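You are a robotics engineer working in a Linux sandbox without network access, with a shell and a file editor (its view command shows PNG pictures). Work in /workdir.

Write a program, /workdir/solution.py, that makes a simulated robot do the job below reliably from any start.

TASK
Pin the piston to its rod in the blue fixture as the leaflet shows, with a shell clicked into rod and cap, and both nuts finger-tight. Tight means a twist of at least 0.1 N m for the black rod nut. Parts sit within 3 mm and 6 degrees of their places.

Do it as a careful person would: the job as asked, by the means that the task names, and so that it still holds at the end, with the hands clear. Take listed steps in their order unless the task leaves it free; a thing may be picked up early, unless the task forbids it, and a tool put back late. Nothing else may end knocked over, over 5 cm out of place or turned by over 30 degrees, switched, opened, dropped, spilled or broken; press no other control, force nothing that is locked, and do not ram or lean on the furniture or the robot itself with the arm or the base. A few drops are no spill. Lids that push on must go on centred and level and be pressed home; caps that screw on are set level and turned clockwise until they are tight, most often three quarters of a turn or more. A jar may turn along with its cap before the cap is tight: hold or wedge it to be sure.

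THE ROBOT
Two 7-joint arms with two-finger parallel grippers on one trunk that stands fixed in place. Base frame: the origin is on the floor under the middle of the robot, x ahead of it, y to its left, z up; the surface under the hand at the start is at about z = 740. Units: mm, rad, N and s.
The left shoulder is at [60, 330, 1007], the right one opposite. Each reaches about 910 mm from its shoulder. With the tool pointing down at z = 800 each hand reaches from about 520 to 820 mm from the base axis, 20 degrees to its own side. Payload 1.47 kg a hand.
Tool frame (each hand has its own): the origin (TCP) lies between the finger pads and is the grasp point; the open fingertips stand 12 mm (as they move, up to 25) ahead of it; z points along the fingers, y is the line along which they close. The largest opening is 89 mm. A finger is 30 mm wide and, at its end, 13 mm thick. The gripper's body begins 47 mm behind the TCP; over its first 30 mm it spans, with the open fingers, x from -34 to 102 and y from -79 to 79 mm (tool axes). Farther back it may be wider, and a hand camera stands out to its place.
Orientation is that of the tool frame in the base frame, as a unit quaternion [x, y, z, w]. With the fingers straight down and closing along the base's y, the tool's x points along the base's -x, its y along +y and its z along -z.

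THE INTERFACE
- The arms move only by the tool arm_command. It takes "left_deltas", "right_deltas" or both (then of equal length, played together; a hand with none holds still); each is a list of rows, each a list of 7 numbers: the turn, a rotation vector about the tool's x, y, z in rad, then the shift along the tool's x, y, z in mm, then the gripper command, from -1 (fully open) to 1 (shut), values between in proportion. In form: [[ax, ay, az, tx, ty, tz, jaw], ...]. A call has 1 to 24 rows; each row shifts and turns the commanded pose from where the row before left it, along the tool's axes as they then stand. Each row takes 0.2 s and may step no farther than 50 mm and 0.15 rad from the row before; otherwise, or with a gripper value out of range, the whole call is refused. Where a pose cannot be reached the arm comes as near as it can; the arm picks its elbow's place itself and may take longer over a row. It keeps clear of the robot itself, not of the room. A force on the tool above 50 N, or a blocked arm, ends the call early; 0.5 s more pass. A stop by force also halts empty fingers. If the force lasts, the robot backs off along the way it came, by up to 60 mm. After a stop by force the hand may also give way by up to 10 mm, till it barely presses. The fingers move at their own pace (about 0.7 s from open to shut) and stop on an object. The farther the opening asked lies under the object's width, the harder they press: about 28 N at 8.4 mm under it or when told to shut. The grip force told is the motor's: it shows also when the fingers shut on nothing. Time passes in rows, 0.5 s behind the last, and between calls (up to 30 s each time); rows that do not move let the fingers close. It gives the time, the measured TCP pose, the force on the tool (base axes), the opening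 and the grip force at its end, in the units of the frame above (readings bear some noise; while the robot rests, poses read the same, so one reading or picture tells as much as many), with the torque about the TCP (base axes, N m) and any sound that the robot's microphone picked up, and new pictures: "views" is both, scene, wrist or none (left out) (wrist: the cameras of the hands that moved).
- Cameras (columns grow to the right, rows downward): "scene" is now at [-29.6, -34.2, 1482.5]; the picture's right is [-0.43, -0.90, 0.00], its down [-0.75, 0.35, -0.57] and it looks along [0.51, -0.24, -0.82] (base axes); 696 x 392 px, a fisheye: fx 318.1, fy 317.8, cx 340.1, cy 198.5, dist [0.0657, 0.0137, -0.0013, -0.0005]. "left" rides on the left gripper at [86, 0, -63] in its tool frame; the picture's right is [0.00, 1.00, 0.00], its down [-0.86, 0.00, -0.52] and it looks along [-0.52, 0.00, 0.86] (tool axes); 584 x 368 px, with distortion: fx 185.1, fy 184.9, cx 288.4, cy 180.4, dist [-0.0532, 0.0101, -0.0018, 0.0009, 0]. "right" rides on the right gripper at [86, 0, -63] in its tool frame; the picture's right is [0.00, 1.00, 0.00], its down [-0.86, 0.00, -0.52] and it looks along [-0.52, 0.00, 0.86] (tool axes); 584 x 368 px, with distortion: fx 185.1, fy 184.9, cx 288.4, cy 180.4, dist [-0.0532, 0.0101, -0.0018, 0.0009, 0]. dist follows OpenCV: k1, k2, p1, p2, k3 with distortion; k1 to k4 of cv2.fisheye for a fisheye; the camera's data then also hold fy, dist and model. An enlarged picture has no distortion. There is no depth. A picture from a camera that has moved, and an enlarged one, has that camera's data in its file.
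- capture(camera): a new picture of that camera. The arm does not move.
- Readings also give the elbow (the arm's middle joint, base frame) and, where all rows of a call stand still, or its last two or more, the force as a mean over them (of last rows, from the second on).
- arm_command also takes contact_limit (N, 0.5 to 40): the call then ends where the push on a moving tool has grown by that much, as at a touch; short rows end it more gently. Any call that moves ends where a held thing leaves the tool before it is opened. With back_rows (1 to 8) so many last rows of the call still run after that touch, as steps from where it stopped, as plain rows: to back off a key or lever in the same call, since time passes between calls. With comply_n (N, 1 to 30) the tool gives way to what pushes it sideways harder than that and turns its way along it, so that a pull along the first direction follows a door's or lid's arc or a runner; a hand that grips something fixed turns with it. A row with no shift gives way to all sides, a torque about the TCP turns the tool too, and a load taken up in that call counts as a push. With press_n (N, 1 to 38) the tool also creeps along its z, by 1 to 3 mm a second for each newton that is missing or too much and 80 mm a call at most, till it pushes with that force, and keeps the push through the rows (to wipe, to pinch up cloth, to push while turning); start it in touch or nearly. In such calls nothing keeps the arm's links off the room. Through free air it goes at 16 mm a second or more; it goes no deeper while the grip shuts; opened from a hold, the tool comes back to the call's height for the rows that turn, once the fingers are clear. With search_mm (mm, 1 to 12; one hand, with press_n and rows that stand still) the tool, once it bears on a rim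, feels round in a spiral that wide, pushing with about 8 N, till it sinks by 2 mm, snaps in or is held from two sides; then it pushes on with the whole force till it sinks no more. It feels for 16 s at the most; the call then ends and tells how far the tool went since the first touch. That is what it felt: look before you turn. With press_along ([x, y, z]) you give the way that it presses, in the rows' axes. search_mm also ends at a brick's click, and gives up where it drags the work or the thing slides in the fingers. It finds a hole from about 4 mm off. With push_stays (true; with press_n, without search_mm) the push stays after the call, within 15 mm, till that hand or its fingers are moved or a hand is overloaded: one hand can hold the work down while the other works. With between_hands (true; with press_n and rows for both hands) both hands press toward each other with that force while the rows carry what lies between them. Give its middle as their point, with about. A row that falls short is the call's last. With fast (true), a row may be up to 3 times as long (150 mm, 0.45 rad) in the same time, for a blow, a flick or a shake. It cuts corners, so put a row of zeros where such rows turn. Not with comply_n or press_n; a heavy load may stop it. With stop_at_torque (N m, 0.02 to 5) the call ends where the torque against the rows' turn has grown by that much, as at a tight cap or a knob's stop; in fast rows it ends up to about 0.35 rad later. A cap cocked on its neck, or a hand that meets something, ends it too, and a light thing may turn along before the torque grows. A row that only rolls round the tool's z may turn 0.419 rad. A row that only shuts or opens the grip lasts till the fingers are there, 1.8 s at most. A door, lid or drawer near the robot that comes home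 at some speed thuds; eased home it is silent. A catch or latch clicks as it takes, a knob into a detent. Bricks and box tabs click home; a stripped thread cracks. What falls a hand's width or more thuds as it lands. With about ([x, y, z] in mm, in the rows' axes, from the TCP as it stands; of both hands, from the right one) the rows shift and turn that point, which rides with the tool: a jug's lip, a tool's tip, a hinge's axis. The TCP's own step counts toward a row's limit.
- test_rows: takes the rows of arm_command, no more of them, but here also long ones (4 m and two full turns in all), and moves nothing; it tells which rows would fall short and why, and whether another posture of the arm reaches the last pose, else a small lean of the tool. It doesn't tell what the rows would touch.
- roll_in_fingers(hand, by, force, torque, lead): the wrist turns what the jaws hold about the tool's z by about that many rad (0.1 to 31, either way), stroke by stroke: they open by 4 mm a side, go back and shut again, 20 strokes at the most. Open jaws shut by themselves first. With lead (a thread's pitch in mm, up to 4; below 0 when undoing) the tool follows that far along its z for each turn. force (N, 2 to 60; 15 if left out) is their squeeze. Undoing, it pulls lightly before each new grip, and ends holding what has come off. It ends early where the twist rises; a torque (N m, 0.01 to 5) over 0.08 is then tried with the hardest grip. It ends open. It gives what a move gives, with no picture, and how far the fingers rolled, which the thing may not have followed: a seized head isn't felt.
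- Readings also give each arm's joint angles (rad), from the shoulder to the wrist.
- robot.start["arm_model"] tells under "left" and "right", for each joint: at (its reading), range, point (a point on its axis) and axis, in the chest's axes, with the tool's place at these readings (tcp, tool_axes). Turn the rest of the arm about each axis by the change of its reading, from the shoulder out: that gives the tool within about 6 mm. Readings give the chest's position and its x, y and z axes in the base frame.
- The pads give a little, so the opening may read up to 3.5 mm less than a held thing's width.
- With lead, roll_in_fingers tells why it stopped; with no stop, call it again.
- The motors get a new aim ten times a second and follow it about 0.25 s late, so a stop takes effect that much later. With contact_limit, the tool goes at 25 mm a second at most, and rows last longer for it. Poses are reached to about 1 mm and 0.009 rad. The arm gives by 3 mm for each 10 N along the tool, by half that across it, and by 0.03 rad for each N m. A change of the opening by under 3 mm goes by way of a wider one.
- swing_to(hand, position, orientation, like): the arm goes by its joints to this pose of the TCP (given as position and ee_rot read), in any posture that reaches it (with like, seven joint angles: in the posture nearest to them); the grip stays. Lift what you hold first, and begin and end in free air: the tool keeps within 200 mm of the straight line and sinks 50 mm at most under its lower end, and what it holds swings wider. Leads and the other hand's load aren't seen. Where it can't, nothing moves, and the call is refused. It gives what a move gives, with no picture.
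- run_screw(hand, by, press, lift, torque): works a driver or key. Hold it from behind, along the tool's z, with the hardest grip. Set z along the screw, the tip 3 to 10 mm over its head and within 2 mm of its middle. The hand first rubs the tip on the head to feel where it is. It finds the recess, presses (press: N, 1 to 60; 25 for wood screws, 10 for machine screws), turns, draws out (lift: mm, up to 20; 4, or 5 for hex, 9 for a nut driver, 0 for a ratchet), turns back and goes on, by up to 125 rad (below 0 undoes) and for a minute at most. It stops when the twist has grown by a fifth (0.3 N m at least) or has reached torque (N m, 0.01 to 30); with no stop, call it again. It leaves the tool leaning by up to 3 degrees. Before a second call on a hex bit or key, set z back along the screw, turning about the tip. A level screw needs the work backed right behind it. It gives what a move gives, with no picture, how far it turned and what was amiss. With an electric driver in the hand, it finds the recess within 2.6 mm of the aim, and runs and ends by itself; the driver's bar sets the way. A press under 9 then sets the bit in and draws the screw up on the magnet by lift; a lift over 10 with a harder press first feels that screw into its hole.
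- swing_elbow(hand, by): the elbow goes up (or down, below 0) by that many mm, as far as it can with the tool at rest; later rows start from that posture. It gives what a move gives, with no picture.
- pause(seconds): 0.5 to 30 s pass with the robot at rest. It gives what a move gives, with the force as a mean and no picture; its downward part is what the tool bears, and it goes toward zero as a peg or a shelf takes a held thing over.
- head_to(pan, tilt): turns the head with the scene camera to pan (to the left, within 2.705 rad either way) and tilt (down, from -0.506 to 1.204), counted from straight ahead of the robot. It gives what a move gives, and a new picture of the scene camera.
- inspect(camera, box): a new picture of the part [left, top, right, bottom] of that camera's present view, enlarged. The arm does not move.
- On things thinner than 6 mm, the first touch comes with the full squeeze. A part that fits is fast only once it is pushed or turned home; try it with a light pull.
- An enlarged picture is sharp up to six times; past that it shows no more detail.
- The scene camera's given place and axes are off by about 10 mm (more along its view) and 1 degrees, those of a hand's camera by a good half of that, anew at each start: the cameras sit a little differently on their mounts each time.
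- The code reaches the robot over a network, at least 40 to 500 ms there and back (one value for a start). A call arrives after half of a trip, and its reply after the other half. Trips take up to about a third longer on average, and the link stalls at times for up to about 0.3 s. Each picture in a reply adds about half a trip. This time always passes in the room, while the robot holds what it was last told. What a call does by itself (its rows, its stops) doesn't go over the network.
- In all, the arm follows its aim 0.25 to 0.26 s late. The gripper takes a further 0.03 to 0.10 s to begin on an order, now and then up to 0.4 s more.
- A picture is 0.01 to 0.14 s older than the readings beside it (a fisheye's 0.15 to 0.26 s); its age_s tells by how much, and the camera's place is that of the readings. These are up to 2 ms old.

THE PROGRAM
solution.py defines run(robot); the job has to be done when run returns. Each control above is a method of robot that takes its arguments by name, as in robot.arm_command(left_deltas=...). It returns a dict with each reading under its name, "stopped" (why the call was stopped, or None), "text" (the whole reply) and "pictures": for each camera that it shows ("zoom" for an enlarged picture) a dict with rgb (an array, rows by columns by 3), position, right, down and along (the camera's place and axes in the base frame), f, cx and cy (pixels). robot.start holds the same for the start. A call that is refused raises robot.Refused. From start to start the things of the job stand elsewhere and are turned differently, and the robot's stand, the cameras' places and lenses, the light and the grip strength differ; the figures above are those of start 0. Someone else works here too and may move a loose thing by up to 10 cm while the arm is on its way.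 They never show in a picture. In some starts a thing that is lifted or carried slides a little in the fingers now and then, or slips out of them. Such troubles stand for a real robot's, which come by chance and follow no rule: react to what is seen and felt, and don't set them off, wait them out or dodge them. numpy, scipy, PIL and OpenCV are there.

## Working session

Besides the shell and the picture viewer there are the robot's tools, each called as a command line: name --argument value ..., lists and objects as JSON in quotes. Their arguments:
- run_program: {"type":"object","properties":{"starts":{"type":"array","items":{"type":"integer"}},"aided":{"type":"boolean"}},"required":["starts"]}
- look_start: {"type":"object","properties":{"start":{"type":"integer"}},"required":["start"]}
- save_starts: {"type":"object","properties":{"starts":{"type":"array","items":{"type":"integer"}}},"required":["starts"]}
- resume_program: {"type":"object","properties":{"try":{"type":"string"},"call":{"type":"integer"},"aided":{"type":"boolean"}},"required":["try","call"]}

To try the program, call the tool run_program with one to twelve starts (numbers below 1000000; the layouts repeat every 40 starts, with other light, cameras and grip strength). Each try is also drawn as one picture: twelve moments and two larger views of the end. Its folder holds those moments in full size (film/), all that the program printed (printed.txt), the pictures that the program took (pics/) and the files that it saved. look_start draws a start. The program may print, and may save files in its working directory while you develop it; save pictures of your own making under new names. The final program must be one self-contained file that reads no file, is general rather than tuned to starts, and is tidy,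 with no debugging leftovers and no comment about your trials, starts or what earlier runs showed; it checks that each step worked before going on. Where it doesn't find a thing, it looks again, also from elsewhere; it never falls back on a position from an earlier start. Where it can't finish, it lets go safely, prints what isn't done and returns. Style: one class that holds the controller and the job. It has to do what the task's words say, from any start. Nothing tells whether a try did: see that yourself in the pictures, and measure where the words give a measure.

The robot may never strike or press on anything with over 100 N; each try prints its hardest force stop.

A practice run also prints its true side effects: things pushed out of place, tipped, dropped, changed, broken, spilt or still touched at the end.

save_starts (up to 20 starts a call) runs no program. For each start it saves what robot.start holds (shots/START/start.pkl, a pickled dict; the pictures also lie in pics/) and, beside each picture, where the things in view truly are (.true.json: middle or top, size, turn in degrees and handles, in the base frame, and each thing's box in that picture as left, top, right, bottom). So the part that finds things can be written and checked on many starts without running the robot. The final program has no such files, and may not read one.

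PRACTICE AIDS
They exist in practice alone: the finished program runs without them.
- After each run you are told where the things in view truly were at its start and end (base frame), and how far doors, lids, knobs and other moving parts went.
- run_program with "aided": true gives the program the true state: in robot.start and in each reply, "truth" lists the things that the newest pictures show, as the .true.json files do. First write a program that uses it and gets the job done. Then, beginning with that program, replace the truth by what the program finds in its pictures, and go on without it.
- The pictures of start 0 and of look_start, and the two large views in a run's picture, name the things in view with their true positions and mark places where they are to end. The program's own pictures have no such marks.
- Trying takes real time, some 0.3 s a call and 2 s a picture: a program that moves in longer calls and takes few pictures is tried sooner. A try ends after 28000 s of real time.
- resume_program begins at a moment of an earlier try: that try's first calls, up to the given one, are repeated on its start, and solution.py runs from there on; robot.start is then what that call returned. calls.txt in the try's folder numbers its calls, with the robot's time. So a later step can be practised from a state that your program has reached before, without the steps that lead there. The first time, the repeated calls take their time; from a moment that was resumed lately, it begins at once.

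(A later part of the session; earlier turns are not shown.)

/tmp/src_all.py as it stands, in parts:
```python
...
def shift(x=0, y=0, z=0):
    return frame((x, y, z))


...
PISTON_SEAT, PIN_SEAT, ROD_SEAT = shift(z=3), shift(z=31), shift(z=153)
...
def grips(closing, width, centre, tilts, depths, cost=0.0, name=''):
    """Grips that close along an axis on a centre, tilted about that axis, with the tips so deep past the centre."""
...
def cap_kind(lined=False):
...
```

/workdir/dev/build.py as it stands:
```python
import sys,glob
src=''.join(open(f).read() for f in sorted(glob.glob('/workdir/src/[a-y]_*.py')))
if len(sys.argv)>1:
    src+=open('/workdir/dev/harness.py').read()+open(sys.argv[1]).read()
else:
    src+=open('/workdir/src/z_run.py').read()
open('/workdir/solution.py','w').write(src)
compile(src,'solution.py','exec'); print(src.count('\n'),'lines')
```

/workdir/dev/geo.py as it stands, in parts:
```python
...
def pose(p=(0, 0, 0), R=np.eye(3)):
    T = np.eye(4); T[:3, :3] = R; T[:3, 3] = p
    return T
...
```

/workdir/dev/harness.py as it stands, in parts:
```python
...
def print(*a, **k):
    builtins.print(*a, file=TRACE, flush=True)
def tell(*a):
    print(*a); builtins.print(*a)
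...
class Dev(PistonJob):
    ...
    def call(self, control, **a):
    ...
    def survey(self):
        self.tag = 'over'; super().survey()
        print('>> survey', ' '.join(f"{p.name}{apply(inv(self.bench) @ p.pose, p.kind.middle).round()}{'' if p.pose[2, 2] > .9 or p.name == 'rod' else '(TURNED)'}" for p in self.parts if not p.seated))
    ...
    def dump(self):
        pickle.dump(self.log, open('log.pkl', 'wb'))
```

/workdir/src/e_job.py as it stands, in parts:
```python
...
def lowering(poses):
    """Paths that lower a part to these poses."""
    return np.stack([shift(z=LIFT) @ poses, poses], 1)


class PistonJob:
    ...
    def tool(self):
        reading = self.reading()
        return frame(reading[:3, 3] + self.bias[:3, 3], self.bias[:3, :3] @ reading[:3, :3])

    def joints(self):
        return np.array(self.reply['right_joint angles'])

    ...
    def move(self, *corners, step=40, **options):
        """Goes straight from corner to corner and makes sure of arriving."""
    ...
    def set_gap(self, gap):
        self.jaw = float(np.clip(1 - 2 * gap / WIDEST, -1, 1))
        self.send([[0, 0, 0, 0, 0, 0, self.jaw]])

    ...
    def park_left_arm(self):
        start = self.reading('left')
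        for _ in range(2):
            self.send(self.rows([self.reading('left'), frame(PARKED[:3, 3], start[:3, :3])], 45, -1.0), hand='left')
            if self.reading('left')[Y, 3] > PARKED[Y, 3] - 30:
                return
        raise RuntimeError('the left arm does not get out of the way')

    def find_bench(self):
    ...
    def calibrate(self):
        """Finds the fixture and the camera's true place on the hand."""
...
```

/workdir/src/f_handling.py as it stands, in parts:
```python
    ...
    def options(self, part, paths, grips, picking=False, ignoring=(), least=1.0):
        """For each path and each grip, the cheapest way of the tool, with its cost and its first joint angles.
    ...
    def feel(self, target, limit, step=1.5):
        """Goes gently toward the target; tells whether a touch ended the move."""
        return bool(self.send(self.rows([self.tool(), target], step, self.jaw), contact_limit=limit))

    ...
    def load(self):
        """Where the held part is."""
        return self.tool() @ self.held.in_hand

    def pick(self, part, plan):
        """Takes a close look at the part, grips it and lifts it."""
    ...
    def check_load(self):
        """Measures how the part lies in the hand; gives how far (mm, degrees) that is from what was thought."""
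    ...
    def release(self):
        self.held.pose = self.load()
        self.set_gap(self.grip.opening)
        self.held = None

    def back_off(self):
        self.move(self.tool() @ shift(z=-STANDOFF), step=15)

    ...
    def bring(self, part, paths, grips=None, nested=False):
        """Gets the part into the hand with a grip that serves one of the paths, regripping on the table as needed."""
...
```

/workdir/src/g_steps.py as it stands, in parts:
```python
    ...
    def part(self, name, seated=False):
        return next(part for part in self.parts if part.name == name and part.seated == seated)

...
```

run_program --starts '[17,20,3]' --aided true

```text
start 17: the program ran to its end; ended at 127 s after 69 calls; force stops 0; side effects: none; picture: runs/012_start17/film.png
truly, at the start (base frame, mm): piston middle [512.0, -259.0, 765.0], turned -168.0 degrees; connecting rod middle [594.0, -97.0, 750.0], turned -88.0 degrees; piston pin middle [510.0, -371.0, 767.0], turned -90.0 degrees; rod cap middle [412.0, -269.0, 754.0], turned -109.0 degrees; bearing shell middle [424.0, -107.0, 750.0], turned -70.0 degrees; bearing shell middle [432.0, -169.0, 750.0], turned -81.0 degrees; black rod nut middle [699.0, -384.0, 745.0], turned 110.0 degrees; black rod nut middle [547.0, -417.0, 745.0], turned 151.0 degrees; air line plug middle [400.0, 28.0, 746.0], turned 90.0 degrees; air line plug middle [440.0, 28.0, 746.0], turned 90.0 degrees; air line plug middle [480.0, 28.0, 746.0], turned 90.0 degrees; air line plug middle [520.0, 28.0, 746.0], turned 90.0 degrees; air line plug middle [560.0, 28.0, 746.0], turned 90.0 degrees
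truly, at the end (base frame, mm): piston middle [650.0, -271.0, 769.0], turned -90.0 degrees; connecting rod middle [595.0, -96.0, 750.0], turned -88.0 degrees; piston pin middle [510.0, -371.0, 767.0], turned -90.0 degrees; rod cap middle [412.0, -269.0, 754.0], turned -109.0 degrees; bearing shell middle [424.0, -107.0, 750.0], turned -70.0 degrees; bearing shell middle [432.0, -169.0, 750.0], turned -81.0 degrees; black rod nut middle [699.0, -384.0, 745.0], turned 110.0 degrees; black rod nut middle [547.0, -417.0, 745.0], turned 151.0 degrees; air line plug middle [560.0, 28.0, 746.0], turned 90.0 degrees; air line plug middle [520.0, 28.0, 746.0], turned 90.0 degrees; air line plug middle [480.0, 28.0, 746.0], turned 90.0 degrees; piston and rod leaflet middle [880.0, -270.0, 953.0], turned -90.0 degrees; air line plug middle [440.0, 28.0, 746.0], turned 90.0 degrees; air line plug middle [400.0, 28.0, 746.0], turned 90.0 degrees; air line chart middle [877.0, 197.0, 953.0], turned -90.0 degrees; valve bridge middle [515.0, 530.0, 748.0], turned -86.0 degrees
rod RuntimeError('a move ended 3 mm short: stopped in row 4 (right hand): the held thing left the tool; the commanded pose is now the measured one')

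start 20: the program ran to its end; ended at 104 s after 68 calls; force stops 0; side effects: pr rod is still touched; picture: runs/012_start20/film.png
truly, at the start (base frame, mm): piston middle [507.0, -236.0, 765.0], turned -75.0 degrees; connecting rod middle [677.0, -77.0, 750.0], turned -107.0 degrees; piston pin middle [510.0, -372.0, 767.0], turned -90.0 degrees; rod cap middle [455.0, -103.0, 754.0], turned -109.0 degrees; bearing shell middle [391.0, -45.0, 750.0], turned -72.0 degrees; bearing shell middle [416.0, -193.0, 750.0], turned -58.0 degrees; black rod nut middle [665.0, 20.0, 745.0], turned -175.0 degrees; black rod nut middle [715.0, -197.0, 745.0], turned 82.0 degrees; air line plug middle [480.0, 28.0, 746.0], turned 90.0 degrees; air line plug middle [440.0, 28.0, 746.0], turned 90.0 degrees; air line plug middle [520.0, 28.0, 746.0], turned 90.0 degrees; air line plug middle [400.0, 28.0, 746.0], turned 90.0 degrees; air line plug middle [560.0, 28.0, 746.0], turned 90.0 degrees
truly, at the end (base frame, mm): piston middle [650.0, -271.0, 769.0], turned -90.0 degrees; connecting rod middle [592.0, 163.0, 936.0], turned -85.0 degrees; piston pin middle [510.0, -372.0, 767.0], turned -90.0 degrees; rod cap middle [455.0, -103.0, 754.0], turned -109.0 degrees; bearing shell middle [391.0, -45.0, 750.0], turned -72.0 degrees; bearing shell middle [416.0, -193.0, 750.0], turned -58.0 degrees; black rod nut middle [665.0, 20.0, 745.0], turned -175.0 degrees; black rod nut middle [715.0, -197.0, 745.0], turned 82.0 degrees; air line plug middle [560.0, 28.0, 746.0], turned 90.0 degrees; air line plug middle [520.0, 28.0, 746.0], turned 90.0 degrees; air line chart middle [877.0, 197.0, 953.0], turned -90.0 degrees; air line plug middle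 [480.0, 28.0, 746.0], turned 90.0 degrees; air line plug middle [440.0, 28.0, 746.0], turned 90.0 degrees; air line plug middle [400.0, 28.0, 746.0], turned 90.0 degrees; valve bridge middle [515.0, 530.0, 748.0], turned -86.0 degrees; valve bridge middle [515.0, 580.0, 748.0], turned -94.0 degrees
rod RuntimeError('swing_to was refused: it found no way there; nothing moved')

start 3: the program ran to its end; ended at 112 s after 64 calls; force stops 0; side effects: none; picture: runs/012_start3/film.png
truly, at the start (base frame, mm): piston middle [457.0, -323.0, 765.0], turned 52.0 degrees; connecting rod middle [572.0, -133.0, 750.0], turned -118.0 degrees; piston pin middle [460.0, -422.0, 767.0], turned -90.0 degrees; rod cap middle [441.0, -211.0, 754.0], turned -98.0 degrees; bearing shell middle [380.0, -156.0, 750.0], turned -108.0 degrees; bearing shell middle [381.0, -273.0, 750.0], turned -95.0 degrees; black rod nut middle [330.0, -258.0, 745.0], turned -8.0 degrees; black rod nut middle [371.0, -393.0, 745.0], turned 122.0 degrees; air line plug middle [350.0, -22.0, 746.0], turned 90.0 degrees; air line plug middle [390.0, -22.0, 746.0], turned 90.0 degrees; air line plug middle [430.0, -22.0, 746.0], turned 90.0 degrees; air line plug middle [470.0, -22.0, 746.0], turned 90.0 degrees; air line plug middle [510.0, -22.0, 746.0], turned 90.0 degrees
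truly, at the end (base frame, mm): piston middle [600.0, -321.0, 769.0], turned 90.0 degrees; connecting rod middle [573.0, -133.0, 750.0], turned -118.0 degrees; piston pin middle [460.0, -422.0, 767.0], turned -90.0 degrees; rod cap middle [441.0, -211.0, 754.0], turned -98.0 degrees; bearing shell middle [380.0, -156.0, 750.0], turned -108.0 degrees; bearing shell middle [381.0, -273.0, 750.0], turned -95.0 degrees; black rod nut middle [330.0, -258.0, 745.0], turned -8.0 degrees; black rod nut middle [371.0, -393.0, 745.0], turned 122.0 degrees; air line plug middle [510.0, -22.0, 746.0], turned 90.0 degrees; air line plug middle [470.0, -22.0, 746.0], turned 90.0 degrees; air line plug middle [430.0, -22.0, 746.0], turned 90.0 degrees; air line plug middle [390.0, -22.0, 746.0], turned 90.0 degrees; piston and rod leaflet middle [828.0, -312.0, 953.0], turned -90.0 degrees; air line plug middle [350.0, -22.0, 746.0], turned 90.0 degrees; air line chart middle [827.0, 147.0, 953.0], turned -90.0 degrees; valve bridge middle [465.0, 480.0, 748.0], turned -86.0 degrees
rod RuntimeError('a move ended 98 mm short: stopped in row 1 (right hand): the held thing left the tool; the commanded pose is now the measured one')
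```

```bash
cd /workdir && grep correction runs/012_*/trace.txt | cut -c1-200; sed -n '/hand piston share/,/Traceback/p' runs/012_start17/trace.txt | grep -v inspect | cut -c1-220;  for s in 20 3; do sed -n '/piston at stop/,/Traceback/p' runs/012_start$s/trace.txt | grep -v inspect | cut -c1-220; done
```

```text
runs/012_start17/trace.txt:correction [-3.18 -2.48  0.6  -0.08  0.43  0.03] bench [ 648.84 -269.94  740.      0.     -0.     -0.  ]
runs/012_start20/trace.txt:correction [-0.68  0.97  5.94 -0.02 -0.18  0.7 ] bench [ 649.1  -271.24  739.88   -0.     -0.      0.11]
runs/012_start3/trace.txt:correction [ 3.87  4.5   2.15 -0.06  0.1   0.06] bench [ 597.54 -321.83  739.94   -0.      0.      0.1 ]
>> hand piston share 0.79 n718 change [-0.29 -0.75  0.33 -0.02 -0.1  -0.  ] at [-74.63   1.39  44.32  -0.01   0.17  -0.35] [([-74.8, -0.1, 71.0], -90.0, 0)]
  [43] t84 arm_c n3  at [-65.58  -0.84  43.08] F[ 0.   0.2 -3.1] M[0.   0.01 0.03] gap 71.3  
  [44] t86 arm_c n2  at [-48.68   0.46  41.28] F[-0.4 -0.2 -2.4] M[ 0.01  0.03 -0.03] gap 71.3  
  [45] t87 arm_c n1  at [-41.68  -0.34  42.68] F[-0.5 -0.4 -3.2] M[ 0.    0.03 -0.01] gap 71.3  
  [46] t88 arm_c n1  at [-39.08   0.36  42.18] F[-0.5  0.7 -2.9] M[0.01 0.   0.02] gap 71.3  
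   glide err [ 0.28  0.42  0.14  0.36  0.32 -0.05]
  [47] t90 arm_c n8 {'contact_limit': 12} at [-9.48 -0.34 41.48] F[-0.1  0.9 -2.9] M[ 0.03 -0.02 -0.03] gap 71.3  
  [48] t92 arm_c n6 {'contact_limit': 3} at [-9.18 -0.54 40.38] F[ 0.  -0.1 -1.9] M[-0.05 -0.02 -0.05] gap 71.3  stopped in row 6 : TOUCH; the commanded pose now lies on the row's line, as far along as the tool got
  [49] t96 arm_c n13 {'contact_limit': 8} at [-2.18 -0.14 40.08] F[-0.9  0.5 -0.7] M[-0.03  0.05  0.  ] gap 71.3  stopped in row 13 : TOUCH; the commanded pose now lies on the row's line, as far along as the tool got
>> piston at stop [ 2.07 -0.08  2.82 -0.    0.17 -0.1 ]
  [50] t97 arm_c n1  at [-1.98  0.36 40.38] F[0.4 0.4 0.8] M[-0.01  0.01  0.01] gap 87.2  
  [51] t99 arm_c n5  at [-53.08   0.26  81.88] F[-0.1  0.2 -0.3] M[ 0.01 -0.01 -0.02] gap 87.2  
>> see piston share 0.82 n795 change [ 0.35 -0.03 -0.19 -0.05 -0.04  0.09] at [ 2.42 -0.11  2.64 -0.05  0.13 -0.01] [([1.2, -1.1, 29.0], -90.0, 0)]
== snapshot rod call 52
  [53] t101 arm_c n2  at [-52.58  -0.26 160.04] F[0.2 0.9 0.1] M[-0.01 -0.02 -0.04] gap 87.2  
  [54] t104 swing n0  at [-130.78   29.84  349.64] F[0.  0.1 0. ] M[0.01 0.03 0.03] gap 87.2 dq 0.02 q [-0.54 -0.33  0.64  2.02  0.19  1.12  0.04] 
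>> survey rod[-55. 174.  10.] cap[-236.    2.   14.] pin[-139. -100.   27.] shell[-216.  102.   11.] shell[-224.  164.   11.] nut[-102. -146.    5.] nut[  50. -113.    5.]
>> plan rod cost 4.5 ends t5a-177D -> t85a-0U 0.8s
  [59] t109 arm_c n1  at [-130.83   30.    349.  ] F[-0.7 -0.5  0.4] M[ 0.01 -0.01  0.  ] gap 87.2  
  [60] t112 swing n0  at [ -9.34 174.7   86.  ] F[ 0.2 -1.5  0.2] M[-0.01  0.   -0.01] gap 87.2 dq 0.01 q [0.37 0.73 0.01 1.37 0.02 1.12 0.33] 
>> see rod share 0.81 n505 change [ 0.71  0.3  -0.26  0.01 -0.04  0.02] at [  -7.    176.12    9.14 -126.35   -2.5  -126.07] [([-54.8, 172.9, 10.0], -88.0, 90)]
  [62] t114 arm_c n2  at [-12.07 175.88  64.36] F[-0.6  0.2  0.8] M[ 0.01  0.   -0.01] gap 87.2  
  [63] t116 arm_c n1  at [-11.37 177.08  57.46] F[-0.4  0.1  0.2] M[-0.04  0.    0.  ] gap 87.2  
  [64] t117 arm_c n1  at [-11.77 175.98  55.06] F[ 0.1 -0.2  0.1] M[-0.01  0.01  0.02] gap 87.2  
   glide err [ 0.08 -0.01 -0.27 -0.37  0.11 -0.05]
  [65] t120 arm_c n7 {'contact_limit': 5} at [-14.97 175.68  23.46] F[-0.2 -0.7  0.8] M[ 0.02 -0.01 -0.01] gap 87.2  
  [66] t121 arm_c n2 {'contact_limit': 5} at [-14.87 175.78  21.16] F[-0.8  0.1 -1. ] M[-0.01  0.02 -0.03] gap 87.2  
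  [67] t123 arm_c n1  at [-14.87 175.98  21.16] F[-1.7 -1.4  1.4] M[ 0.1  -0.14  0.04] gap 80.1  
  [68] t124 arm_c n3  at [-15.17 175.78  61.26] F[ 0.1 -0.3 -4.6] M[ 0.   -0.13  0.01] gap 80.1  
  [69] t127 arm_c n4  at [-16.77 175.58 207.06] F[0.3 0.2 0.2] M[ 0.01 -0.03 -0.03] gap 0.0  stopped in row 4 : the held thing left the tool; the commanded pose is now the measured one
Traceback (most recent call last):
>> piston at stop [ 3.05  0.33  2.82 -0.16  0.39 -0.04]
  [44] t72 arm_c n1  at [-3.82  1.39 43.26] F[-0.2 -0.5  0.2] M[0.04 0.01 0.  ] gap 87.2  
  [45] t74 arm_c n5  at [-52.82   1.48  83.56] F[-0.1 -0.2  0.5] M[ 0.   -0.01  0.  ] gap 87.2  
>> see piston share 0.89 n694 change [-0.02 -0.04 -0.12  0.02 -0.34 -0.16] at [ 3.04  0.29  2.7  -0.14  0.05 -0.2 ] [([0.9, 0.2, 29.1], -90.0, 0)]
== snapshot rod call 46
  [47] t76 arm_c n4  at [-53.35  -0.38 211.67] F[ 0.  -0.5  0.5] M[0.01 0.02 0.02] gap 87.2  
  [48] t80 swing n0  at [-131.3    30.56  348.87] F[ 0.2  0.7 -1.1] M[-0.03  0.02 -0.02] gap 87.2 dq 0.01 q [-0.54 -0.33  0.65  2.03  0.19  1.12  0.05] 
>> survey rod[ 29. 194.   9.] cap[-193.  169.   14.] pin[-139. -100.   27.] shell[-257.  226.   11.] shell[-232.   78.   11.] nut[ 17. 291.   5.] nut[66. 74.  5.]
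>> plan rod cost 6.3 ends t0a163U -> t90a0D 0.7s
  [53] t83 arm_c n1  at [-131.29   30.24  349.18] F[ 0.4 -0.2  0. ] M[-0.01 -0.02  0.  ] gap 87.2  
  [54] t87 swing n0  at [ 65.39 183.88 110.48] F[0.7 0.6 0.3] M[-0.05  0.01 -0.05] gap 87.2 dq 0.03 q [ 0.35  0.97  0.03  0.91 -0.03  1.26 -2.48] 
  [55] t88 arm_c n1  at [ 65.09 181.98  84.18] F[ 0.  -0.2 -1.1] M[ 0.01  0.   -0.01] gap 87.2  
>> see rod share 0.92 n442 change [ 0.44  0.02 -0.57  0.04  0.02  0.05] at [ 74.04 180.67   8.61 118.16 -17.58 117.94] [([28.3, 194.2, 10.1], -107.0, 90)]
  [57] t89 arm_c n2  at [ 65.4  181.21  63.79] F[0.6 0.3 1.3] M[-0.01 -0.01 -0.01] gap 87.2  
  [58] t90 arm_c n1  at [ 65.31 183.81  60.09] F[-0.7 -0.4 -0.4] M[0.   0.04 0.01] gap 87.2  
  [59] t90 arm_c n1  at [ 64.91 184.11  53.79] F[0.  0.6 0.6] M[-0.02 -0.02 -0.04] gap 87.2  
   glide err [-0.63  0.72 -1.2  -0.19  0.01 -0.08]
  [60] t92 arm_c n7 {'contact_limit': 5} at [ 65.01 184.51  23.89] F[-0.4 -0.7  0.6] M[-0.01 -0.02  0.  ] gap 87.2  
  [61] t94 arm_c n3 {'contact_limit': 5} at [ 66.71 184.01  18.49] F[-1.1  0.  -0.1] M[-0.02 -0.02  0.01] gap 87.2  
  [62] t95 arm_c n1  at [ 66.81 184.01  19.29] F[ 0.7 -2.3  0.5] M[-0.05 -0.11  0.08] gap 80.2  
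  [63] t96 arm_c n3  at [ 67.71 183.01  60.19] F[-0.2  0.5 -4.1] M[-0.03 -0.12  0.  ] gap 80.2  
  [64] t98 arm_c n5  at [  4.9  182.13  58.19] F[ 0.6  0.3 -5.4] M[ 0.01 -0.15 -0.01] gap 80.2  
  [65] t100 arm_c n4  at [  8.11 183.22 207.79] F[ 0.1 -0.6 -4.6] M[ 0.   -0.14  0.01] gap 80.2  
  [66] t102 swing n0  at [ 13.85 316.41 147.89] F[ 0.1  0.2 -4.4] M[-0.06 -0.11 -0.03] gap 80.2 dq 0.05 q [ 0.98  0.69 -0.48  1.54  0.12  0.56 -2.28] 
  [67] t104 swing n0  at [-39.66 416.21 229.49] F[ 0.3 -0.5 -4.7] M[-0.1  -0.03  0.  ] gap 80.2 dq 0.07 q [ 1.51  0.73 -0.9   1.88  0.07 -0.19 -1.98] 
   REFUSED swing_to swing_to was refused: it found no way there; nothing moved
Traceback (most recent call last):
>> piston at stop [ 2.13  0.61  2.82 -0.21  0.49  0.13]
  [45] t85 arm_c n1  at [-1.17  0.68 41.  ] F[-0.2  0.1 -0.4] M[-0.02  0.03  0.01] gap 86.8  
  [46] t86 arm_c n5  at [-50.47  -0.04  81.8 ] F[0.5 0.1 0. ] M[-0.01  0.    0.01] gap 86.8  
>> see piston share 0.81 n815 change [ 0.08  0.15 -0.21  0.07 -0.15 -0.26] at [ 2.21  0.75  2.61 -0.14  0.34 -0.13] [([2.5, 0.8, 29.1], 90.0, 0)]
== snapshot rod call 47
  [48] t89 arm_c n2  at [-50.41   0.08 160.72] F[ 0.   1.  -0.4] M[ 0.    0.   -0.01] gap 86.8  
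  [49] t91 swing n0  at [-131.36   29.61  348.81] F[0.3 0.5 0.3] M[-0.02  0.02 -0.03] gap 86.8 dq 0.04 q [ 0.07 -0.45  0.03  2.2  -0.02  1.13  0.1 ] 
>> survey rod[-25. 189.   9.] cap[-157.  111.   14.] pin[-138.  -99.   27.] shell[-216.  166.   11.] shell[-216.   49.   11.] nut[-227.  -71.    5.] nut[-268.   64.    5.]
>> plan rod cost 6.6 ends t15a152U -> t75a0D 0.5s
  [54] t95 arm_c n1  at [-131.33   29.82  348.95] F[-0.7  0.6  0.1] M[-0.02  0.   -0.01] gap 86.8  
  [55] t100 arm_c n23  at [ 24.82 161.17  82.57] F[-0.2 -0.6 -0.5] M[-0.01  0.01 -0.01] gap 86.8  
>> see rod share 0.87 n496 change [-0.79 -0.11 -0.37 -0.02  0.01 -0.03] at [ 15.62 166.4    9.05  22.01  88.11 -21.97] [([-25.2, 188.9, 10.1], -118.0, 90)]
  [57] t102 arm_c n2  at [ 20.27 164.33  61.98] F[-0.5  0.4 -0.2] M[0.01 0.01 0.02] gap 86.8  
  [58] t103 arm_c n1  at [ 19.07 165.03  56.88] F[ 0.4 -0.6  0.2] M[ 0.01  0.02 -0.04] gap 86.8  
  [59] t104 arm_c n1  at [ 18.68 165.53  54.38] F[-1.5  0.  -0.5] M[ 0.03 -0.02 -0.01] gap 86.8  
   glide err [ 0.36  0.57  0.57 -0.03 -0.1  -0.14]
  [60] t106 arm_c n7 {'contact_limit': 5} at [ 10.08 168.75  21.98] F[-0.2  0.3  0.2] M[ 0.01 -0.03  0.04] gap 86.8  
  [61] t107 arm_c n2 {'contact_limit': 5} at [ 10.68 168.55  21.08] F[ 0.1  0.  -0.5] M[0.01 0.   0.01] gap 86.8  
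  [62] t109 arm_c n1  at [ 10.98 169.04  21.38] F[0.  0.8 0.7] M[-0.2  -0.05 -0.01] gap 80.1  
  [63] t110 arm_c n3  at [ 10.78 168.84  59.98] F[-0.8  0.3 -4.4] M[-0.11 -0.14  0.03] gap 80.1  
  [64] t112 arm_c n3  at [ 11.68 168.14  62.48] F[ 0.4 -0.8  1.4] M[ 0.06 -0.01 -0.02] gap 0.3  stopped in row 1 : the held thing left the tool; the commanded pose is now the measured one
Traceback (most recent call last):
```

```bash
cd /workdir && ls runs/012_start17/film; tail -5 runs/012_start17/calls.txt | cut -c1-600; tail -3 runs/012_start3/calls.txt | cut -c1-400
```

```text
00_0s.png
01_13s.png
02_18s.png
03_33s.png
04_59s.png
05_65s.png
06_78s.png
07_84s.png
08_96s.png
09_109s.png
10_116s.png
11_127s.png
65 119.6 s arm_command
66 120.9 s arm_command
67 122.7 s arm_command
68 124.3 s arm_command
69 127.3 s arm_command
62 108.9 s arm_command
63 110.2 s arm_command
64 112.1 s arm_command
```

View /workdir/runs/012_start17/film.png

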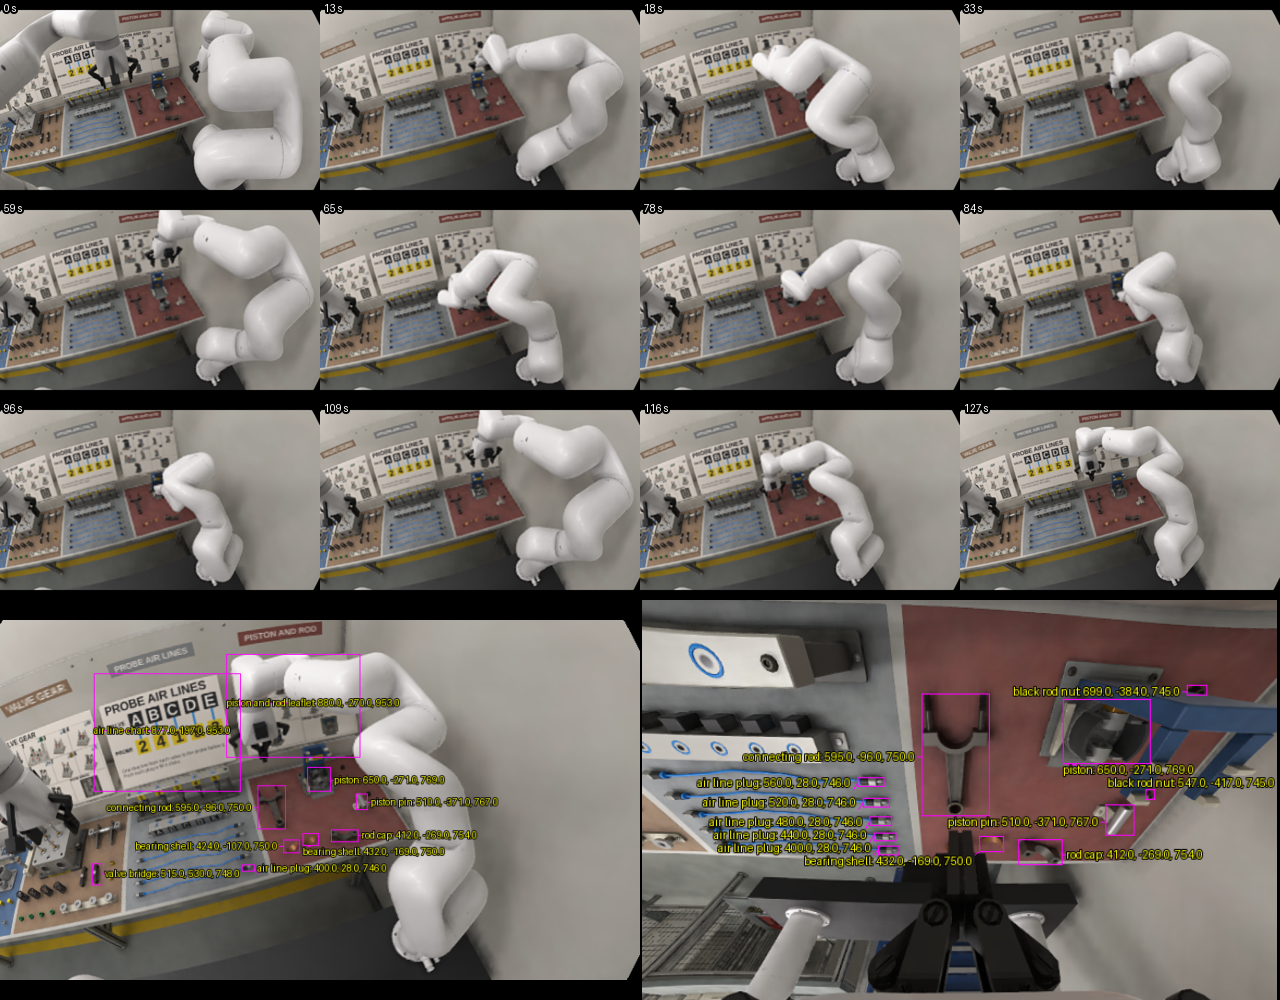

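```bash
cd /workdir && cat >> dev/harness.py <<'EOF'
def restore(robot, path):
    st = pickle.load(open('/workdir/runs/' + path + '.pkl', 'rb'))
    s0 = pickle.load(open('/workdir/shots/0/start.pkl', 'rb'))
    now = dict(robot.start)
    class R:
        Refused = robot.Refused
        start = {**s0, **{k: v for k, v in now.items() if k != 'pictures'}}
        def __getattr__(self, k): return getattr(robot, k)
    j = Dev(R()); j.arm = Record(**st['arm']); j.lens = dict(st['lens'], rgb=s0['pictures']['right']['rgb'])
    j.correction, j.bias, j.bench, j.jaw, j.ncall = st['correction'], st['bias'], st['bench'], st['jaw'], st['ncall']
    kinds = {p.name: p.kind for p in j.parts}
    j.parts = [Record(**{**vars(j.parts[0]), 'name': n, 'pose': T, 'seated': s, 'kind': cap_kind(True) if c == 'both' else kinds[n]}) for n, T, s, c in st['parts']]
    return j
EOF
cat > dev/t_creep.py <<'EOF'
def run(robot):
    j = restore(robot, '012_start17/state_rod')
    try:
        j.survey()
        rod, seat = j.part('rod'), j.bench @ ROD_SEAT
        j.bring(rod, np.array([[seat @ shift(-50, 0, 52), seat @ shift(0, 0, 45), seat]]))
        print('grip force', j.reply['right_gripper_force'])
        for k in range(6):
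            j.check_load(); j.call('pause', seconds=1 + k)
        for k in range(3):
            j.move(shift(z=150) @ j.tool()); j.check_load(); j.move(shift(z=-150) @ j.tool()); j.check_load()
    except Exception as e:
        print(traceback.format_exc()); tell(repr(e))
    j.dump()
EOF
python3 dev/build.py dev/t_creep.py; sed -n 50,54p runs/012_start17/calls.txt
```

```text
1613 lines
50 96.8 s arm_command
51 98.7 s arm_command
52 99.0 s inspect
53 101.2 s arm_command
54 104.0 s swing_to
```

resume_program --try "012_start17" --call 52 --aided true

```text
start 17: the program ran to its end; ended at 156 s after 29 calls; force stops 0; side effects: none; picture: runs/013_start17/film.png
truly, at the start (base frame, mm): piston middle [512.0, -259.0, 765.0], turned -168.0 degrees; connecting rod middle [594.0, -97.0, 750.0], turned -88.0 degrees; piston pin middle [510.0, -371.0, 767.0], turned -90.0 degrees; rod cap middle [412.0, -269.0, 754.0], turned -109.0 degrees; bearing shell middle [424.0, -107.0, 750.0], turned -70.0 degrees; bearing shell middle [432.0, -169.0, 750.0], turned -81.0 degrees; black rod nut middle [699.0, -384.0, 745.0], turned 110.0 degrees; black rod nut middle [547.0, -417.0, 745.0], turned 151.0 degrees; air line plug middle [400.0, 28.0, 746.0], turned 90.0 degrees; air line plug middle [440.0, 28.0, 746.0], turned 90.0 degrees; air line plug middle [480.0, 28.0, 746.0], turned 90.0 degrees; air line plug middle [520.0, 28.0, 746.0], turned 90.0 degrees; air line plug middle [560.0, 28.0, 746.0], turned 90.0 degrees
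truly, at the end (base frame, mm): piston middle [650.0, -271.0, 769.0], turned -89.0 degrees; connecting rod middle [594.0, -97.0, 750.0], turned -87.0 degrees; piston pin middle [510.0, -371.0, 767.0], turned -90.0 degrees; rod cap middle [412.0, -269.0, 754.0], turned -109.0 degrees; bearing shell middle [424.0, -107.0, 750.0], turned -70.0 degrees; bearing shell middle [432.0, -169.0, 750.0], turned -81.0 degrees; black rod nut middle [699.0, -384.0, 745.0], turned 110.0 degrees; black rod nut middle [547.0, -417.0, 745.0], turned 151.0 degrees; air line plug middle [560.0, 28.0, 746.0], turned 90.0 degrees; air line plug middle [520.0, 28.0, 746.0], turned 90.0 degrees; air line plug middle [480.0, 28.0, 746.0], turned 90.0 degrees; piston and rod leaflet middle [880.0, -270.0, 953.0], turned -90.0 degrees; air line plug middle [440.0, 28.0, 746.0], turned 90.0 degrees; air line plug middle [400.0, 28.0, 746.0], turned 90.0 degrees; air line chart middle [877.0, 197.0, 953.0], turned -90.0 degrees; valve bridge middle [515.0, 530.0, 748.0], turned -86.0 degrees
RuntimeError('a move ended 2 mm short: stopped in row 4 (right hand): the held thing left the tool; the commanded pose is now the measured one')
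```

```bash
cd /workdir && sed -n '/see rod/,/Traceback/p' runs/013_start17/trace.txt | grep -v inspect | cut -c1-200
```

```text
>> see rod share 0.78 n501 change [ 0.5   0.01 -0.29 -0.01 -0.04 -0.  ] at [ -7.06 175.86   9.11  -1.79  90.1    1.64] [([-54.8, 172.9, 10.0], -88.0, 90)]
  [62] t114 arm_c n2  at [-12.13 176.39  63.95] F[-0.6 -0.6 -0.2] M[-0.02  0.   -0.03] gap 87.4  
  [63] t115 arm_c n1  at [-10.83 175.39  58.85] F[ 0.5  0.6 -0.4] M[-0.01  0.01 -0.01] gap 87.7  
  [64] t116 arm_c n1  at [-12.53 175.49  54.75] F[0.6 0.2 0.9] M[ 0.01 -0.02  0.04] gap 87.1  
   glide err [-0.6  -0.26 -0.55 -0.02 -0.03 -0.46]
  [65] t118 arm_c n7 {'contact_limit': 5} at [-15.13 175.49  23.45] F[ 0.1 -0.4  0.2] M[ 0.01  0.01 -0.01] gap 87.1  
  [66] t120 arm_c n3 {'contact_limit': 5} at [-14.83 175.69  20.35] F[0.3 0.9 0.2] M[-0.01  0.    0.03] gap 87.1  
  [67] t121 arm_c n1  at [-14.93 175.79  21.15] F[-0.2  1.1 -0.1] M[-0.07 -0.14  0.02] gap 80.0  
  [68] t123 arm_c n3  at [-14.33 176.29  60.15] F[ 0.1 -0.2 -4.4] M[ 0.02 -0.15 -0.01] gap 80.0  
grip force 21.0
>> hand rod share 0.80 n474 change [-0.85 -0.02 -0.05  0.23 -0.13 -0.03] at [ -7.39 176.6   48.19  -1.61  90.46   1.82] [([-54.8, 173.9, 50.0], -88.0, 90)]
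  [70] t125 pause n0 {'seconds': 1} at [-13.38 176.55  61.52] F[ 0.4 -0.6 -4.3] M[-0.01 -0.17 -0.02] gap 80.0  
>> hand rod share 0.80 n473 change [-0.2   0.31  1.07  0.03 -0.07 -0.  ] at [ -7.36 176.58  48.15  -1.59  90.42   1.84] [([-54.8, 173.9, 50.0], -88.0, 90)]
  [72] t129 pause n0 {'seconds': 2} at [-13.68 176.24  60.42] F[ 0.   0.3 -4. ] M[ 0.   -0.16  0.02] gap 80.0  
>> hand rod share 0.80 n464 change [ 0.05  0.02 -0.07  0.    0.03  0.02] at [ -7.3  176.56  48.22  -1.57  90.39   1.83] [([-54.8, 173.9, 50.0], -88.0, 90)]
  [74] t134 pause n0 {'seconds': 3} at [-13.68 176.25  60.32] F[-0.5 -0.1 -4.1] M[ 0.03 -0.15 -0.02] gap 80.0  
>> hand rod share 0.79 n463 change [-0.02  0.02 -0.06  0.02 -0.04 -0.01] at [ -7.32 176.55  48.17  -1.56  90.43   1.85] [([-54.8, 173.9, 50.0], -88.0, 90)]
  [76] t139 pause n0 {'seconds': 4} at [-13.68 176.25  60.52] F[ 0.2  0.  -4. ] M[ 0.03 -0.13 -0.03] gap 80.0  
>> hand rod share 0.80 n460 change [-0.01  0.02  0.1   0.05  0.04  0.02] at [ -7.33 176.53  48.17  -1.5   90.39   1.87] [([-54.8, 173.9, 50.0], -88.0, 90)]
  [78] t146 pause n0 {'seconds': 5} at [-13.68 176.24  60.42] F[ 0.6  0.5 -3.3] M[ 0.03 -0.14 -0.01] gap 80.0  
>> hand rod share 0.79 n460 change [-0.05  0.01  0.06  0.06 -0.02 -0.  ] at [ -7.38 176.53  48.12  -1.45  90.4    1.92] [([-54.8, 173.9, 50.0], -88.0, 90)]
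  [80] t153 pause n0 {'seconds': 6} at [-13.68 176.24  60.42] F[ 0.7  0.1 -3.5] M[-0.02 -0.17  0.03] gap 80.0  
  [81] t156 arm_c n4  at [-14.08 174.84 208.72] F[-0.1  0.4 -0.2] M[-0.05  0.02  0.01] gap 0.0  stopped in row 4 : the held thing left the tool; the commanded pose is now the measured one
Traceback (most recent call last):
```

```bash
cd /workdir && cat > dev/t_creep.py <<'EOF'
def run(robot):
    j = restore(robot, '012_start17/state_rod')
    for steps in ([10, 40, 40], [40, 40, 49], [49, 49]):
      try:
        j.held = None; j.set_gap(89); j.survey()
        rod, seat = j.part('rod'), j.bench @ ROD_SEAT
        j.bring(rod, np.array([[seat @ shift(-50, 0, 52), seat @ shift(0, 0, 45), seat]]))
        for step in steps:
            j.move(shift(z=145) @ j.tool(), step=step); j.check_load(); j.move(shift(z=-145) @ j.tool(), step=step); j.check_load()
      except Exception as e:
        print(traceback.format_exc()); tell(repr(e))
    j.dump()
EOF
python3 dev/build.py dev/t_creep.py
```

```text
1611 lines
```

resume_program --try "012_start17" --call 52 --aided true

```text
start 17: the program ran to its end; ended at 204 s after 70 calls; force stops 0; side effects: none; picture: runs/014_start17/film.png
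truly, at the start (base frame, mm): piston middle [512.0, -259.0, 765.0], turned -168.0 degrees; connecting rod middle [594.0, -97.0, 750.0], turned -88.0 degrees; piston pin middle [510.0, -371.0, 767.0], turned -90.0 degrees; rod cap middle [412.0, -269.0, 754.0], turned -109.0 degrees; bearing shell middle [424.0, -107.0, 750.0], turned -70.0 degrees; bearing shell middle [432.0, -169.0, 750.0], turned -81.0 degrees; black rod nut middle [699.0, -384.0, 745.0], turned 110.0 degrees; black rod nut middle [547.0, -417.0, 745.0], turned 151.0 degrees; air line plug middle [400.0, 28.0, 746.0], turned 90.0 degrees; air line plug middle [440.0, 28.0, 746.0], turned 90.0 degrees; air line plug middle [480.0, 28.0, 746.0], turned 90.0 degrees; air line plug middle [520.0, 28.0, 746.0], turned 90.0 degrees; air line plug middle [560.0, 28.0, 746.0], turned 90.0 degrees
truly, at the end (base frame, mm): piston middle [650.0, -271.0, 769.0], turned -89.0 degrees; connecting rod middle [599.0, -97.0, 750.0], turned -88.0 degrees; piston pin middle [510.0, -371.0, 767.0], turned -90.0 degrees; rod cap middle [412.0, -269.0, 754.0], turned -109.0 degrees; bearing shell middle [424.0, -107.0, 750.0], turned -70.0 degrees; bearing shell middle [432.0, -169.0, 750.0], turned -81.0 degrees; black rod nut middle [699.0, -384.0, 745.0], turned 110.0 degrees; black rod nut middle [547.0, -417.0, 745.0], turned 151.0 degrees; air line plug middle [560.0, 28.0, 746.0], turned 90.0 degrees; air line plug middle [520.0, 28.0, 746.0], turned 90.0 degrees; air line plug middle [480.0, 28.0, 746.0], turned 90.0 degrees; piston and rod leaflet middle [880.0, -270.0, 953.0], turned -90.0 degrees; air line plug middle [440.0, 28.0, 746.0], turned 90.0 degrees; air line plug middle [400.0, 28.0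, 746.0], turned 90.0 degrees; air line chart middle [877.0, 197.0, 953.0], turned -90.0 degrees; valve bridge middle [515.0, 530.0, 748.0], turned -86.0 degrees
RuntimeError('a move ended 3 mm short: stopped in row 4 (right hand): the held thing left the tool; the commanded pose is now the measured one')
RuntimeError('the rod has slipped')
```

```bash
cd /workdir && sed -n '/see rod/,$p' runs/014_start17/trace.txt | grep -v 'inspect\|^  File\|^    \|glide\|contact_l' | cut -c1-170
```

```text
>> see rod share 0.79 n505 change [ 0.98  0.19 -0.32 -0.   -0.05 -0.03] at [  -6.74  176.08    9.12 -126.32   -2.51 -126.1 ] [([-54.8, 172.9, 10.0], -88.0, 90)]
  [63] t115 arm_c n2  at [-11.12 175.99  65.35] F[-0.7 -0.1 -1.1] M[ 0.01 -0.01  0.03] gap 87.3  
  [64] t116 arm_c n1  at [-11.42 175.49  58.25] F[ 0.4  1.2 -0.2] M[-0.02 -0.03  0.03] gap 87.6  
  [65] t117 arm_c n1  at [-11.92 176.59  55.25] F[-0.1  0.7  0.8] M[-0.05 -0.01 -0.01] gap 87.1  
  [68] t122 arm_c n1  at [-15.22 175.59  19.65] F[-0.2  0.   1.3] M[ 0.01  0.08 -0.09] gap 79.9  
  [69] t123 arm_c n3  at [-16.22 175.39  60.05] F[ 0.4 -0.3 -4.6] M[ 0.02 -0.13 -0.01] gap 79.9  
  [70] t127 arm_c n15  at [-14.22 176.1  204.65] F[-0.7  0.3 -3.2] M[-0.02 -0.13  0.03] gap 79.9  
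>> hand rod share 0.51 n459 change [ 1.88  0.07 -0.86  0.32  0.95 -0.09] at [  -3.59  176.58  195.   -124.56   -2.45 -126.93] [([-54.8, 172.9, 192.0], -87.0, 86)]
  [72] t132 arm_c n15  at [-14.88 176.03  58.77] F[ 0.8  0.2 -4.3] M[ 0.01 -0.14  0.01] gap 79.9  
>> hand rod share 0.50 n459 change [-0.74 -0.04  0.26  0.02  1.04 -0.13] at [  -5.18  176.62   49.59 -123.31   -2.53 -127.97] [([-55.8, 172.9, 47.0], -87.0, 86)]
  [74] t134 arm_c n4  at [-14.2  175.89 203.6 ] F[ 0.4  0.  -6.1] M[ 0.02 -0.18  0.  ] gap 79.9  
>> hand rod share 0.58 n456 change [ 0.51  0.13 -1.47  0.37  0.92  0.05] at [  -3.9   176.27  195.62 -122.33   -2.14 -128.73] [([-53.8, 172.9, 193.0], -87.0, 86)]
  [76] t138 arm_c n4  at [-12.76 175.41  63.24] F[-0.4  0.1 -0.6] M[ 0.   -0.02  0.02] gap 0.2  heard: thud | stopped in row 4 : the held thing left the tool; the command
Traceback (most recent call last):
RuntimeError: a move ended 3 mm short: stopped in row 4 (right hand): the held thing left the tool; the commanded pose is now the measured one

RuntimeError('a move ended 3 mm short: stopped in row 4 (right hand): the held thing left the tool; the commanded pose is now the measured one')
  [77] t140 arm_c n1  at [-12.86 175.41  63.04] F[-0.2 -0.7  0.1] M[0.03 0.02 0.03] gap 88.8  
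  [78] t142 swing n0  at [-131.05   29.31  348.94] F[0.2 1.2 1. ] M[-0.01  0.02 -0.01] gap 88.8 dq 0.04 q [-0.51 -0.32  0.62  2.03  0.17  1.12  0.05] 
>> survey rod[-54. 174.   9.] cap[-236.    2.   14.] pin[-139. -100.   27.] shell[-216.  102.   11.] shell[-224.  164.   10.] nut[-102. -146.    5.] nut[  50. -113.    5.
>> plan rod cost 4.5 ends t5a-177D -> t85a-0U 0.9s
  [83] t147 arm_c n1  at [-131.77   29.85  347.46] F[ 0.6 -0.7  0.1] M[0.   0.01 0.04] gap 88.8  
  [84] t150 swing n0  at [ -8.58 175.25  84.76] F[ 0.5  0.1 -0.4] M[-0.05  0.01  0.01] gap 88.8 dq 0.02 q [0.36 0.74 0.02 1.37 0.01 1.11 0.32] 
>> see rod share 0.83 n501 change [ 0.3   0.25 -0.35 -0.   -0.02  0.04] at [ -6.46 176.59   8.57  -2.28  90.14   2.17] [([-53.8, 172.9, 10.0], -87.0, 90)]
  [86] t152 arm_c n2  at [-10.87 175.88  63.85] F[ 0.7  0.2 -0.6] M[-0.01  0.03 -0.02] gap 88.8  
  [87] t154 arm_c n1  at [-11.27 176.98  56.55] F[ 0.5 -0.3 -0.3] M[ 0.01 -0.01  0.04] gap 88.8  
  [88] t155 arm_c n1  at [-11.17 176.28  54.45] F[ 0.6 -0.7  0. ] M[-0.01 -0.01 -0.01] gap 88.8  
  [91] t161 arm_c n1  at [-14.67 176.18  19.85] F[-1.7 -1.1  1. ] M[ 0.14 -0.15  0.04] gap 79.9  
  [92] t163 arm_c n3  at [-14.37 176.18  60.05] F[ 0.  -1.4 -4. ] M[ 0.02 -0.18 -0.01] gap 79.9  
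  [93] t164 arm_c n4  at [-12.37 175.78 204.05] F[ 0.1  0.1 -4.8] M[-0.01 -0.14  0.01] gap 79.9  
>> hand rod share 0.82 n459 change [-0.16 -0.19 -0.64  0.08 -0.12  0.04] at [ -4.27 176.32 193.42  -2.34  90.15   1.97] [([-51.8, 172.9, 194.0], -87.0, 90)]
  [95] t167 arm_c n4  at [-13.23 177.2   61.4 ] F[ 0.7  0.3 -2.8] M[ 0.01 -0.16  0.02] gap 79.9  
>> hand rod share 0.81 n455 change [-1.01  1.02  2.09  0.08 -0.32 -0.05] at [ -6.32 176.57  48.42  -2.22  90.24   2.14] [([-53.8, 172.9, 50.0], -87.0, 90)]
  [97] t169 arm_c n4  at [-13.94 174.85 203.16] F[ 0.  -0.3 -4.3] M[ 0.03 -0.15  0.  ] gap 79.9  
>> hand rod share 0.80 n455 change [ 0.63 -0.47 -1.81  0.09  0.28  0.12] at [ -5.28 175.81 193.84  -2.14  90.42   2.2 ] [([-52.8, 172.9, 195.0], -87.0, 90)]
  [99] t173 arm_c n4  at [-13.51 176.08  60.16] F[ 0.1  0.5 -3.6] M[-0.01 -0.16 -0.03] gap 79.9  
>> hand rod share 0.80 n455 change [-0.06 -0.39  0.27 -0.12  0.02 -0.12] at [ -5.67 176.9   48.88  -2.15  90.39   2.22] [([-52.8, 172.9, 50.0], -87.0, 90)]
  [101] t176 arm_c n3  at [-14.   177.38 204.84] F[-0.5  0.7 -4.8] M[ 0.02 -0.15  0.02] gap 79.9  
>> hand rod share 0.81 n456 change [ 0.21  0.23 -0.21  0.16  0.01  0.13] at [ -5.83 177.59 193.98  -2.1   90.38   2.24] [([-53.8, 173.9, 196.0], -87.0, 90)]
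  [103] t179 arm_c n3  at [-13.18 176.06  60.8 ] F[ 0.7 -0.8 -4.9] M[ 0.03 -0.14 -0.01] gap 79.9  
>> hand rod share 0.80 n455 change [-0.09  0.28 -0.21  0.01 -0.   -0.01] at [ -5.29 176.21  50.    -2.1   90.39   2.25] [([-52.8, 172.9, 52.0], -87.0, 90)]
  [105] t182 arm_c n1  at [-13.01 175.88  60.75] F[-1.  -0.1 -0.5] M[0.02 0.   0.01] gap 88.7  
  [106] t184 swing n0  at [-130.6    29.88  349.26] F[0.5 0.1 0. ] M[0.06 0.04 0.01] gap 88.7 dq 0.01 q [-0.54 -0.32  0.64  2.02  0.18  1.12  0.05] 
>> survey rod[-50. 174.   9.] cap[-236.    2.   14.] pin[-139. -100.   27.] shell[-216.  102.   10.] shell[-224.  163.   10.] nut[-102. -146.    5.] nut[  50. -113.    5.
>> plan rod cost 4.5 ends t5a-177D -> t85a-0U 0.7s
  [111] t189 arm_c n1  at [-130.89   29.94  348.44] F[0.2 1.6 0.4] M[-0.01 -0.01 -0.02] gap 88.7  
  [112] t191 swing n0  at [ -5.5  177.24  84.23] F[-1.   0.3  0. ] M[-0.01  0.    0.01] gap 88.7 dq 0.02 q [0.36 0.75 0.02 1.35 0.02 1.12 0.31] 
>> see rod share 0.84 n505 change [-0.18  0.1  -0.09 -0.01  0.03 -0.04] at [  -3.31  176.83    8.39 -126.03   -3.31 -125.52] [([-50.8, 172.9, 10.0], -87.0, 90)]
  [114] t193 arm_c n2  at [ -7.08 176.18  62.77] F[ 0.2 -0.6  0.1] M[0.   0.01 0.02] gap 88.7  
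  [115] t194 arm_c n1  at [ -7.48 176.58  58.17] F[ 0.7 -0.3  0.5] M[-0.04  0.01  0.02] gap 88.7  
  [116] t195 arm_c n1  at [ -7.78 176.68  54.87] F[-0.5 -0.2 -0.2] M[-0.02  0.   -0.03] gap 88.7  
  [119] t201 arm_c n1  at [-12.08 176.88  20.37] F[ 1.1 -0.3  0.2] M[-0.11 -0.13  0.1 ] gap 79.8  
  [120] t202 arm_c n3  at [-11.48 175.78  59.57] F[-0.2  0.1 -4.1] M[ 0.02 -0.11  0.  ] gap 79.8  
  [121] t204 arm_c n3  at [-12.08 174.68 205.77] F[-0.8  0.9 -0.6] M[-0.01  0.    0.02] gap 79.8  heard: thud
>> hand rod share 0.19 n467 change [ 0.96 -6.7   1.31  0.46  0.26 -0.32] at [  -2.92  182.04  192.43 -125.67   -3.41 -124.96] [([-49.8, 172.9, 10.0], -88.0, 90)]
Traceback (most recent call last):
RuntimeError: the rod has slipped

RuntimeError('the rod has slipped')
```

```bash
cd /workdir && cat > dev/t_creep.py <<'EOF'
def run(robot):
    j = Dev(robot); j.find_bench(); j.park_left_arm(); j.calibrate(); out = ''
    rod = j.part('rod'); every = rod.kind.grips
    for name, step in [('ends', 40), ('', 40), ('ends', 12)] * 3:
      out += f' {name[:1] or "s"}{step}:'
      try:
        j.held = None; j.set_gap(89); j.survey()
        rod.kind.grips = [g for g in every if g.name == name]
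        picks = j.options(rod, lowering(rod.pose[None]), rod.kind.grips, True); b = picks.cost[0].argmin()
        j.pick(rod, Record(grip=rod.kind.grips[b], way=picks.ways[0, b], joints=picks.joints[0, b])); place = rod.pose
        for k in range(2):
            for dz in (120, -120):
                j.move(shift(z=dz) @ j.tool(), step=step); d = j.check_load(); out += '.' if max(d) < 1 or d[1] < .5 else 'r'
        j.feel(shift(z=-45) @ j.tool(), 3, 4); j.release(); j.back_off(); out += f'F{j.reply["right_gripper_force"]:.0f}' * 0
      except Exception as e:
        print(traceback.format_exc()); out += 'X'
    tell(out); j.dump()
EOF
python3 dev/build.py dev/t_creep.py
```

```text
1616 lines
```

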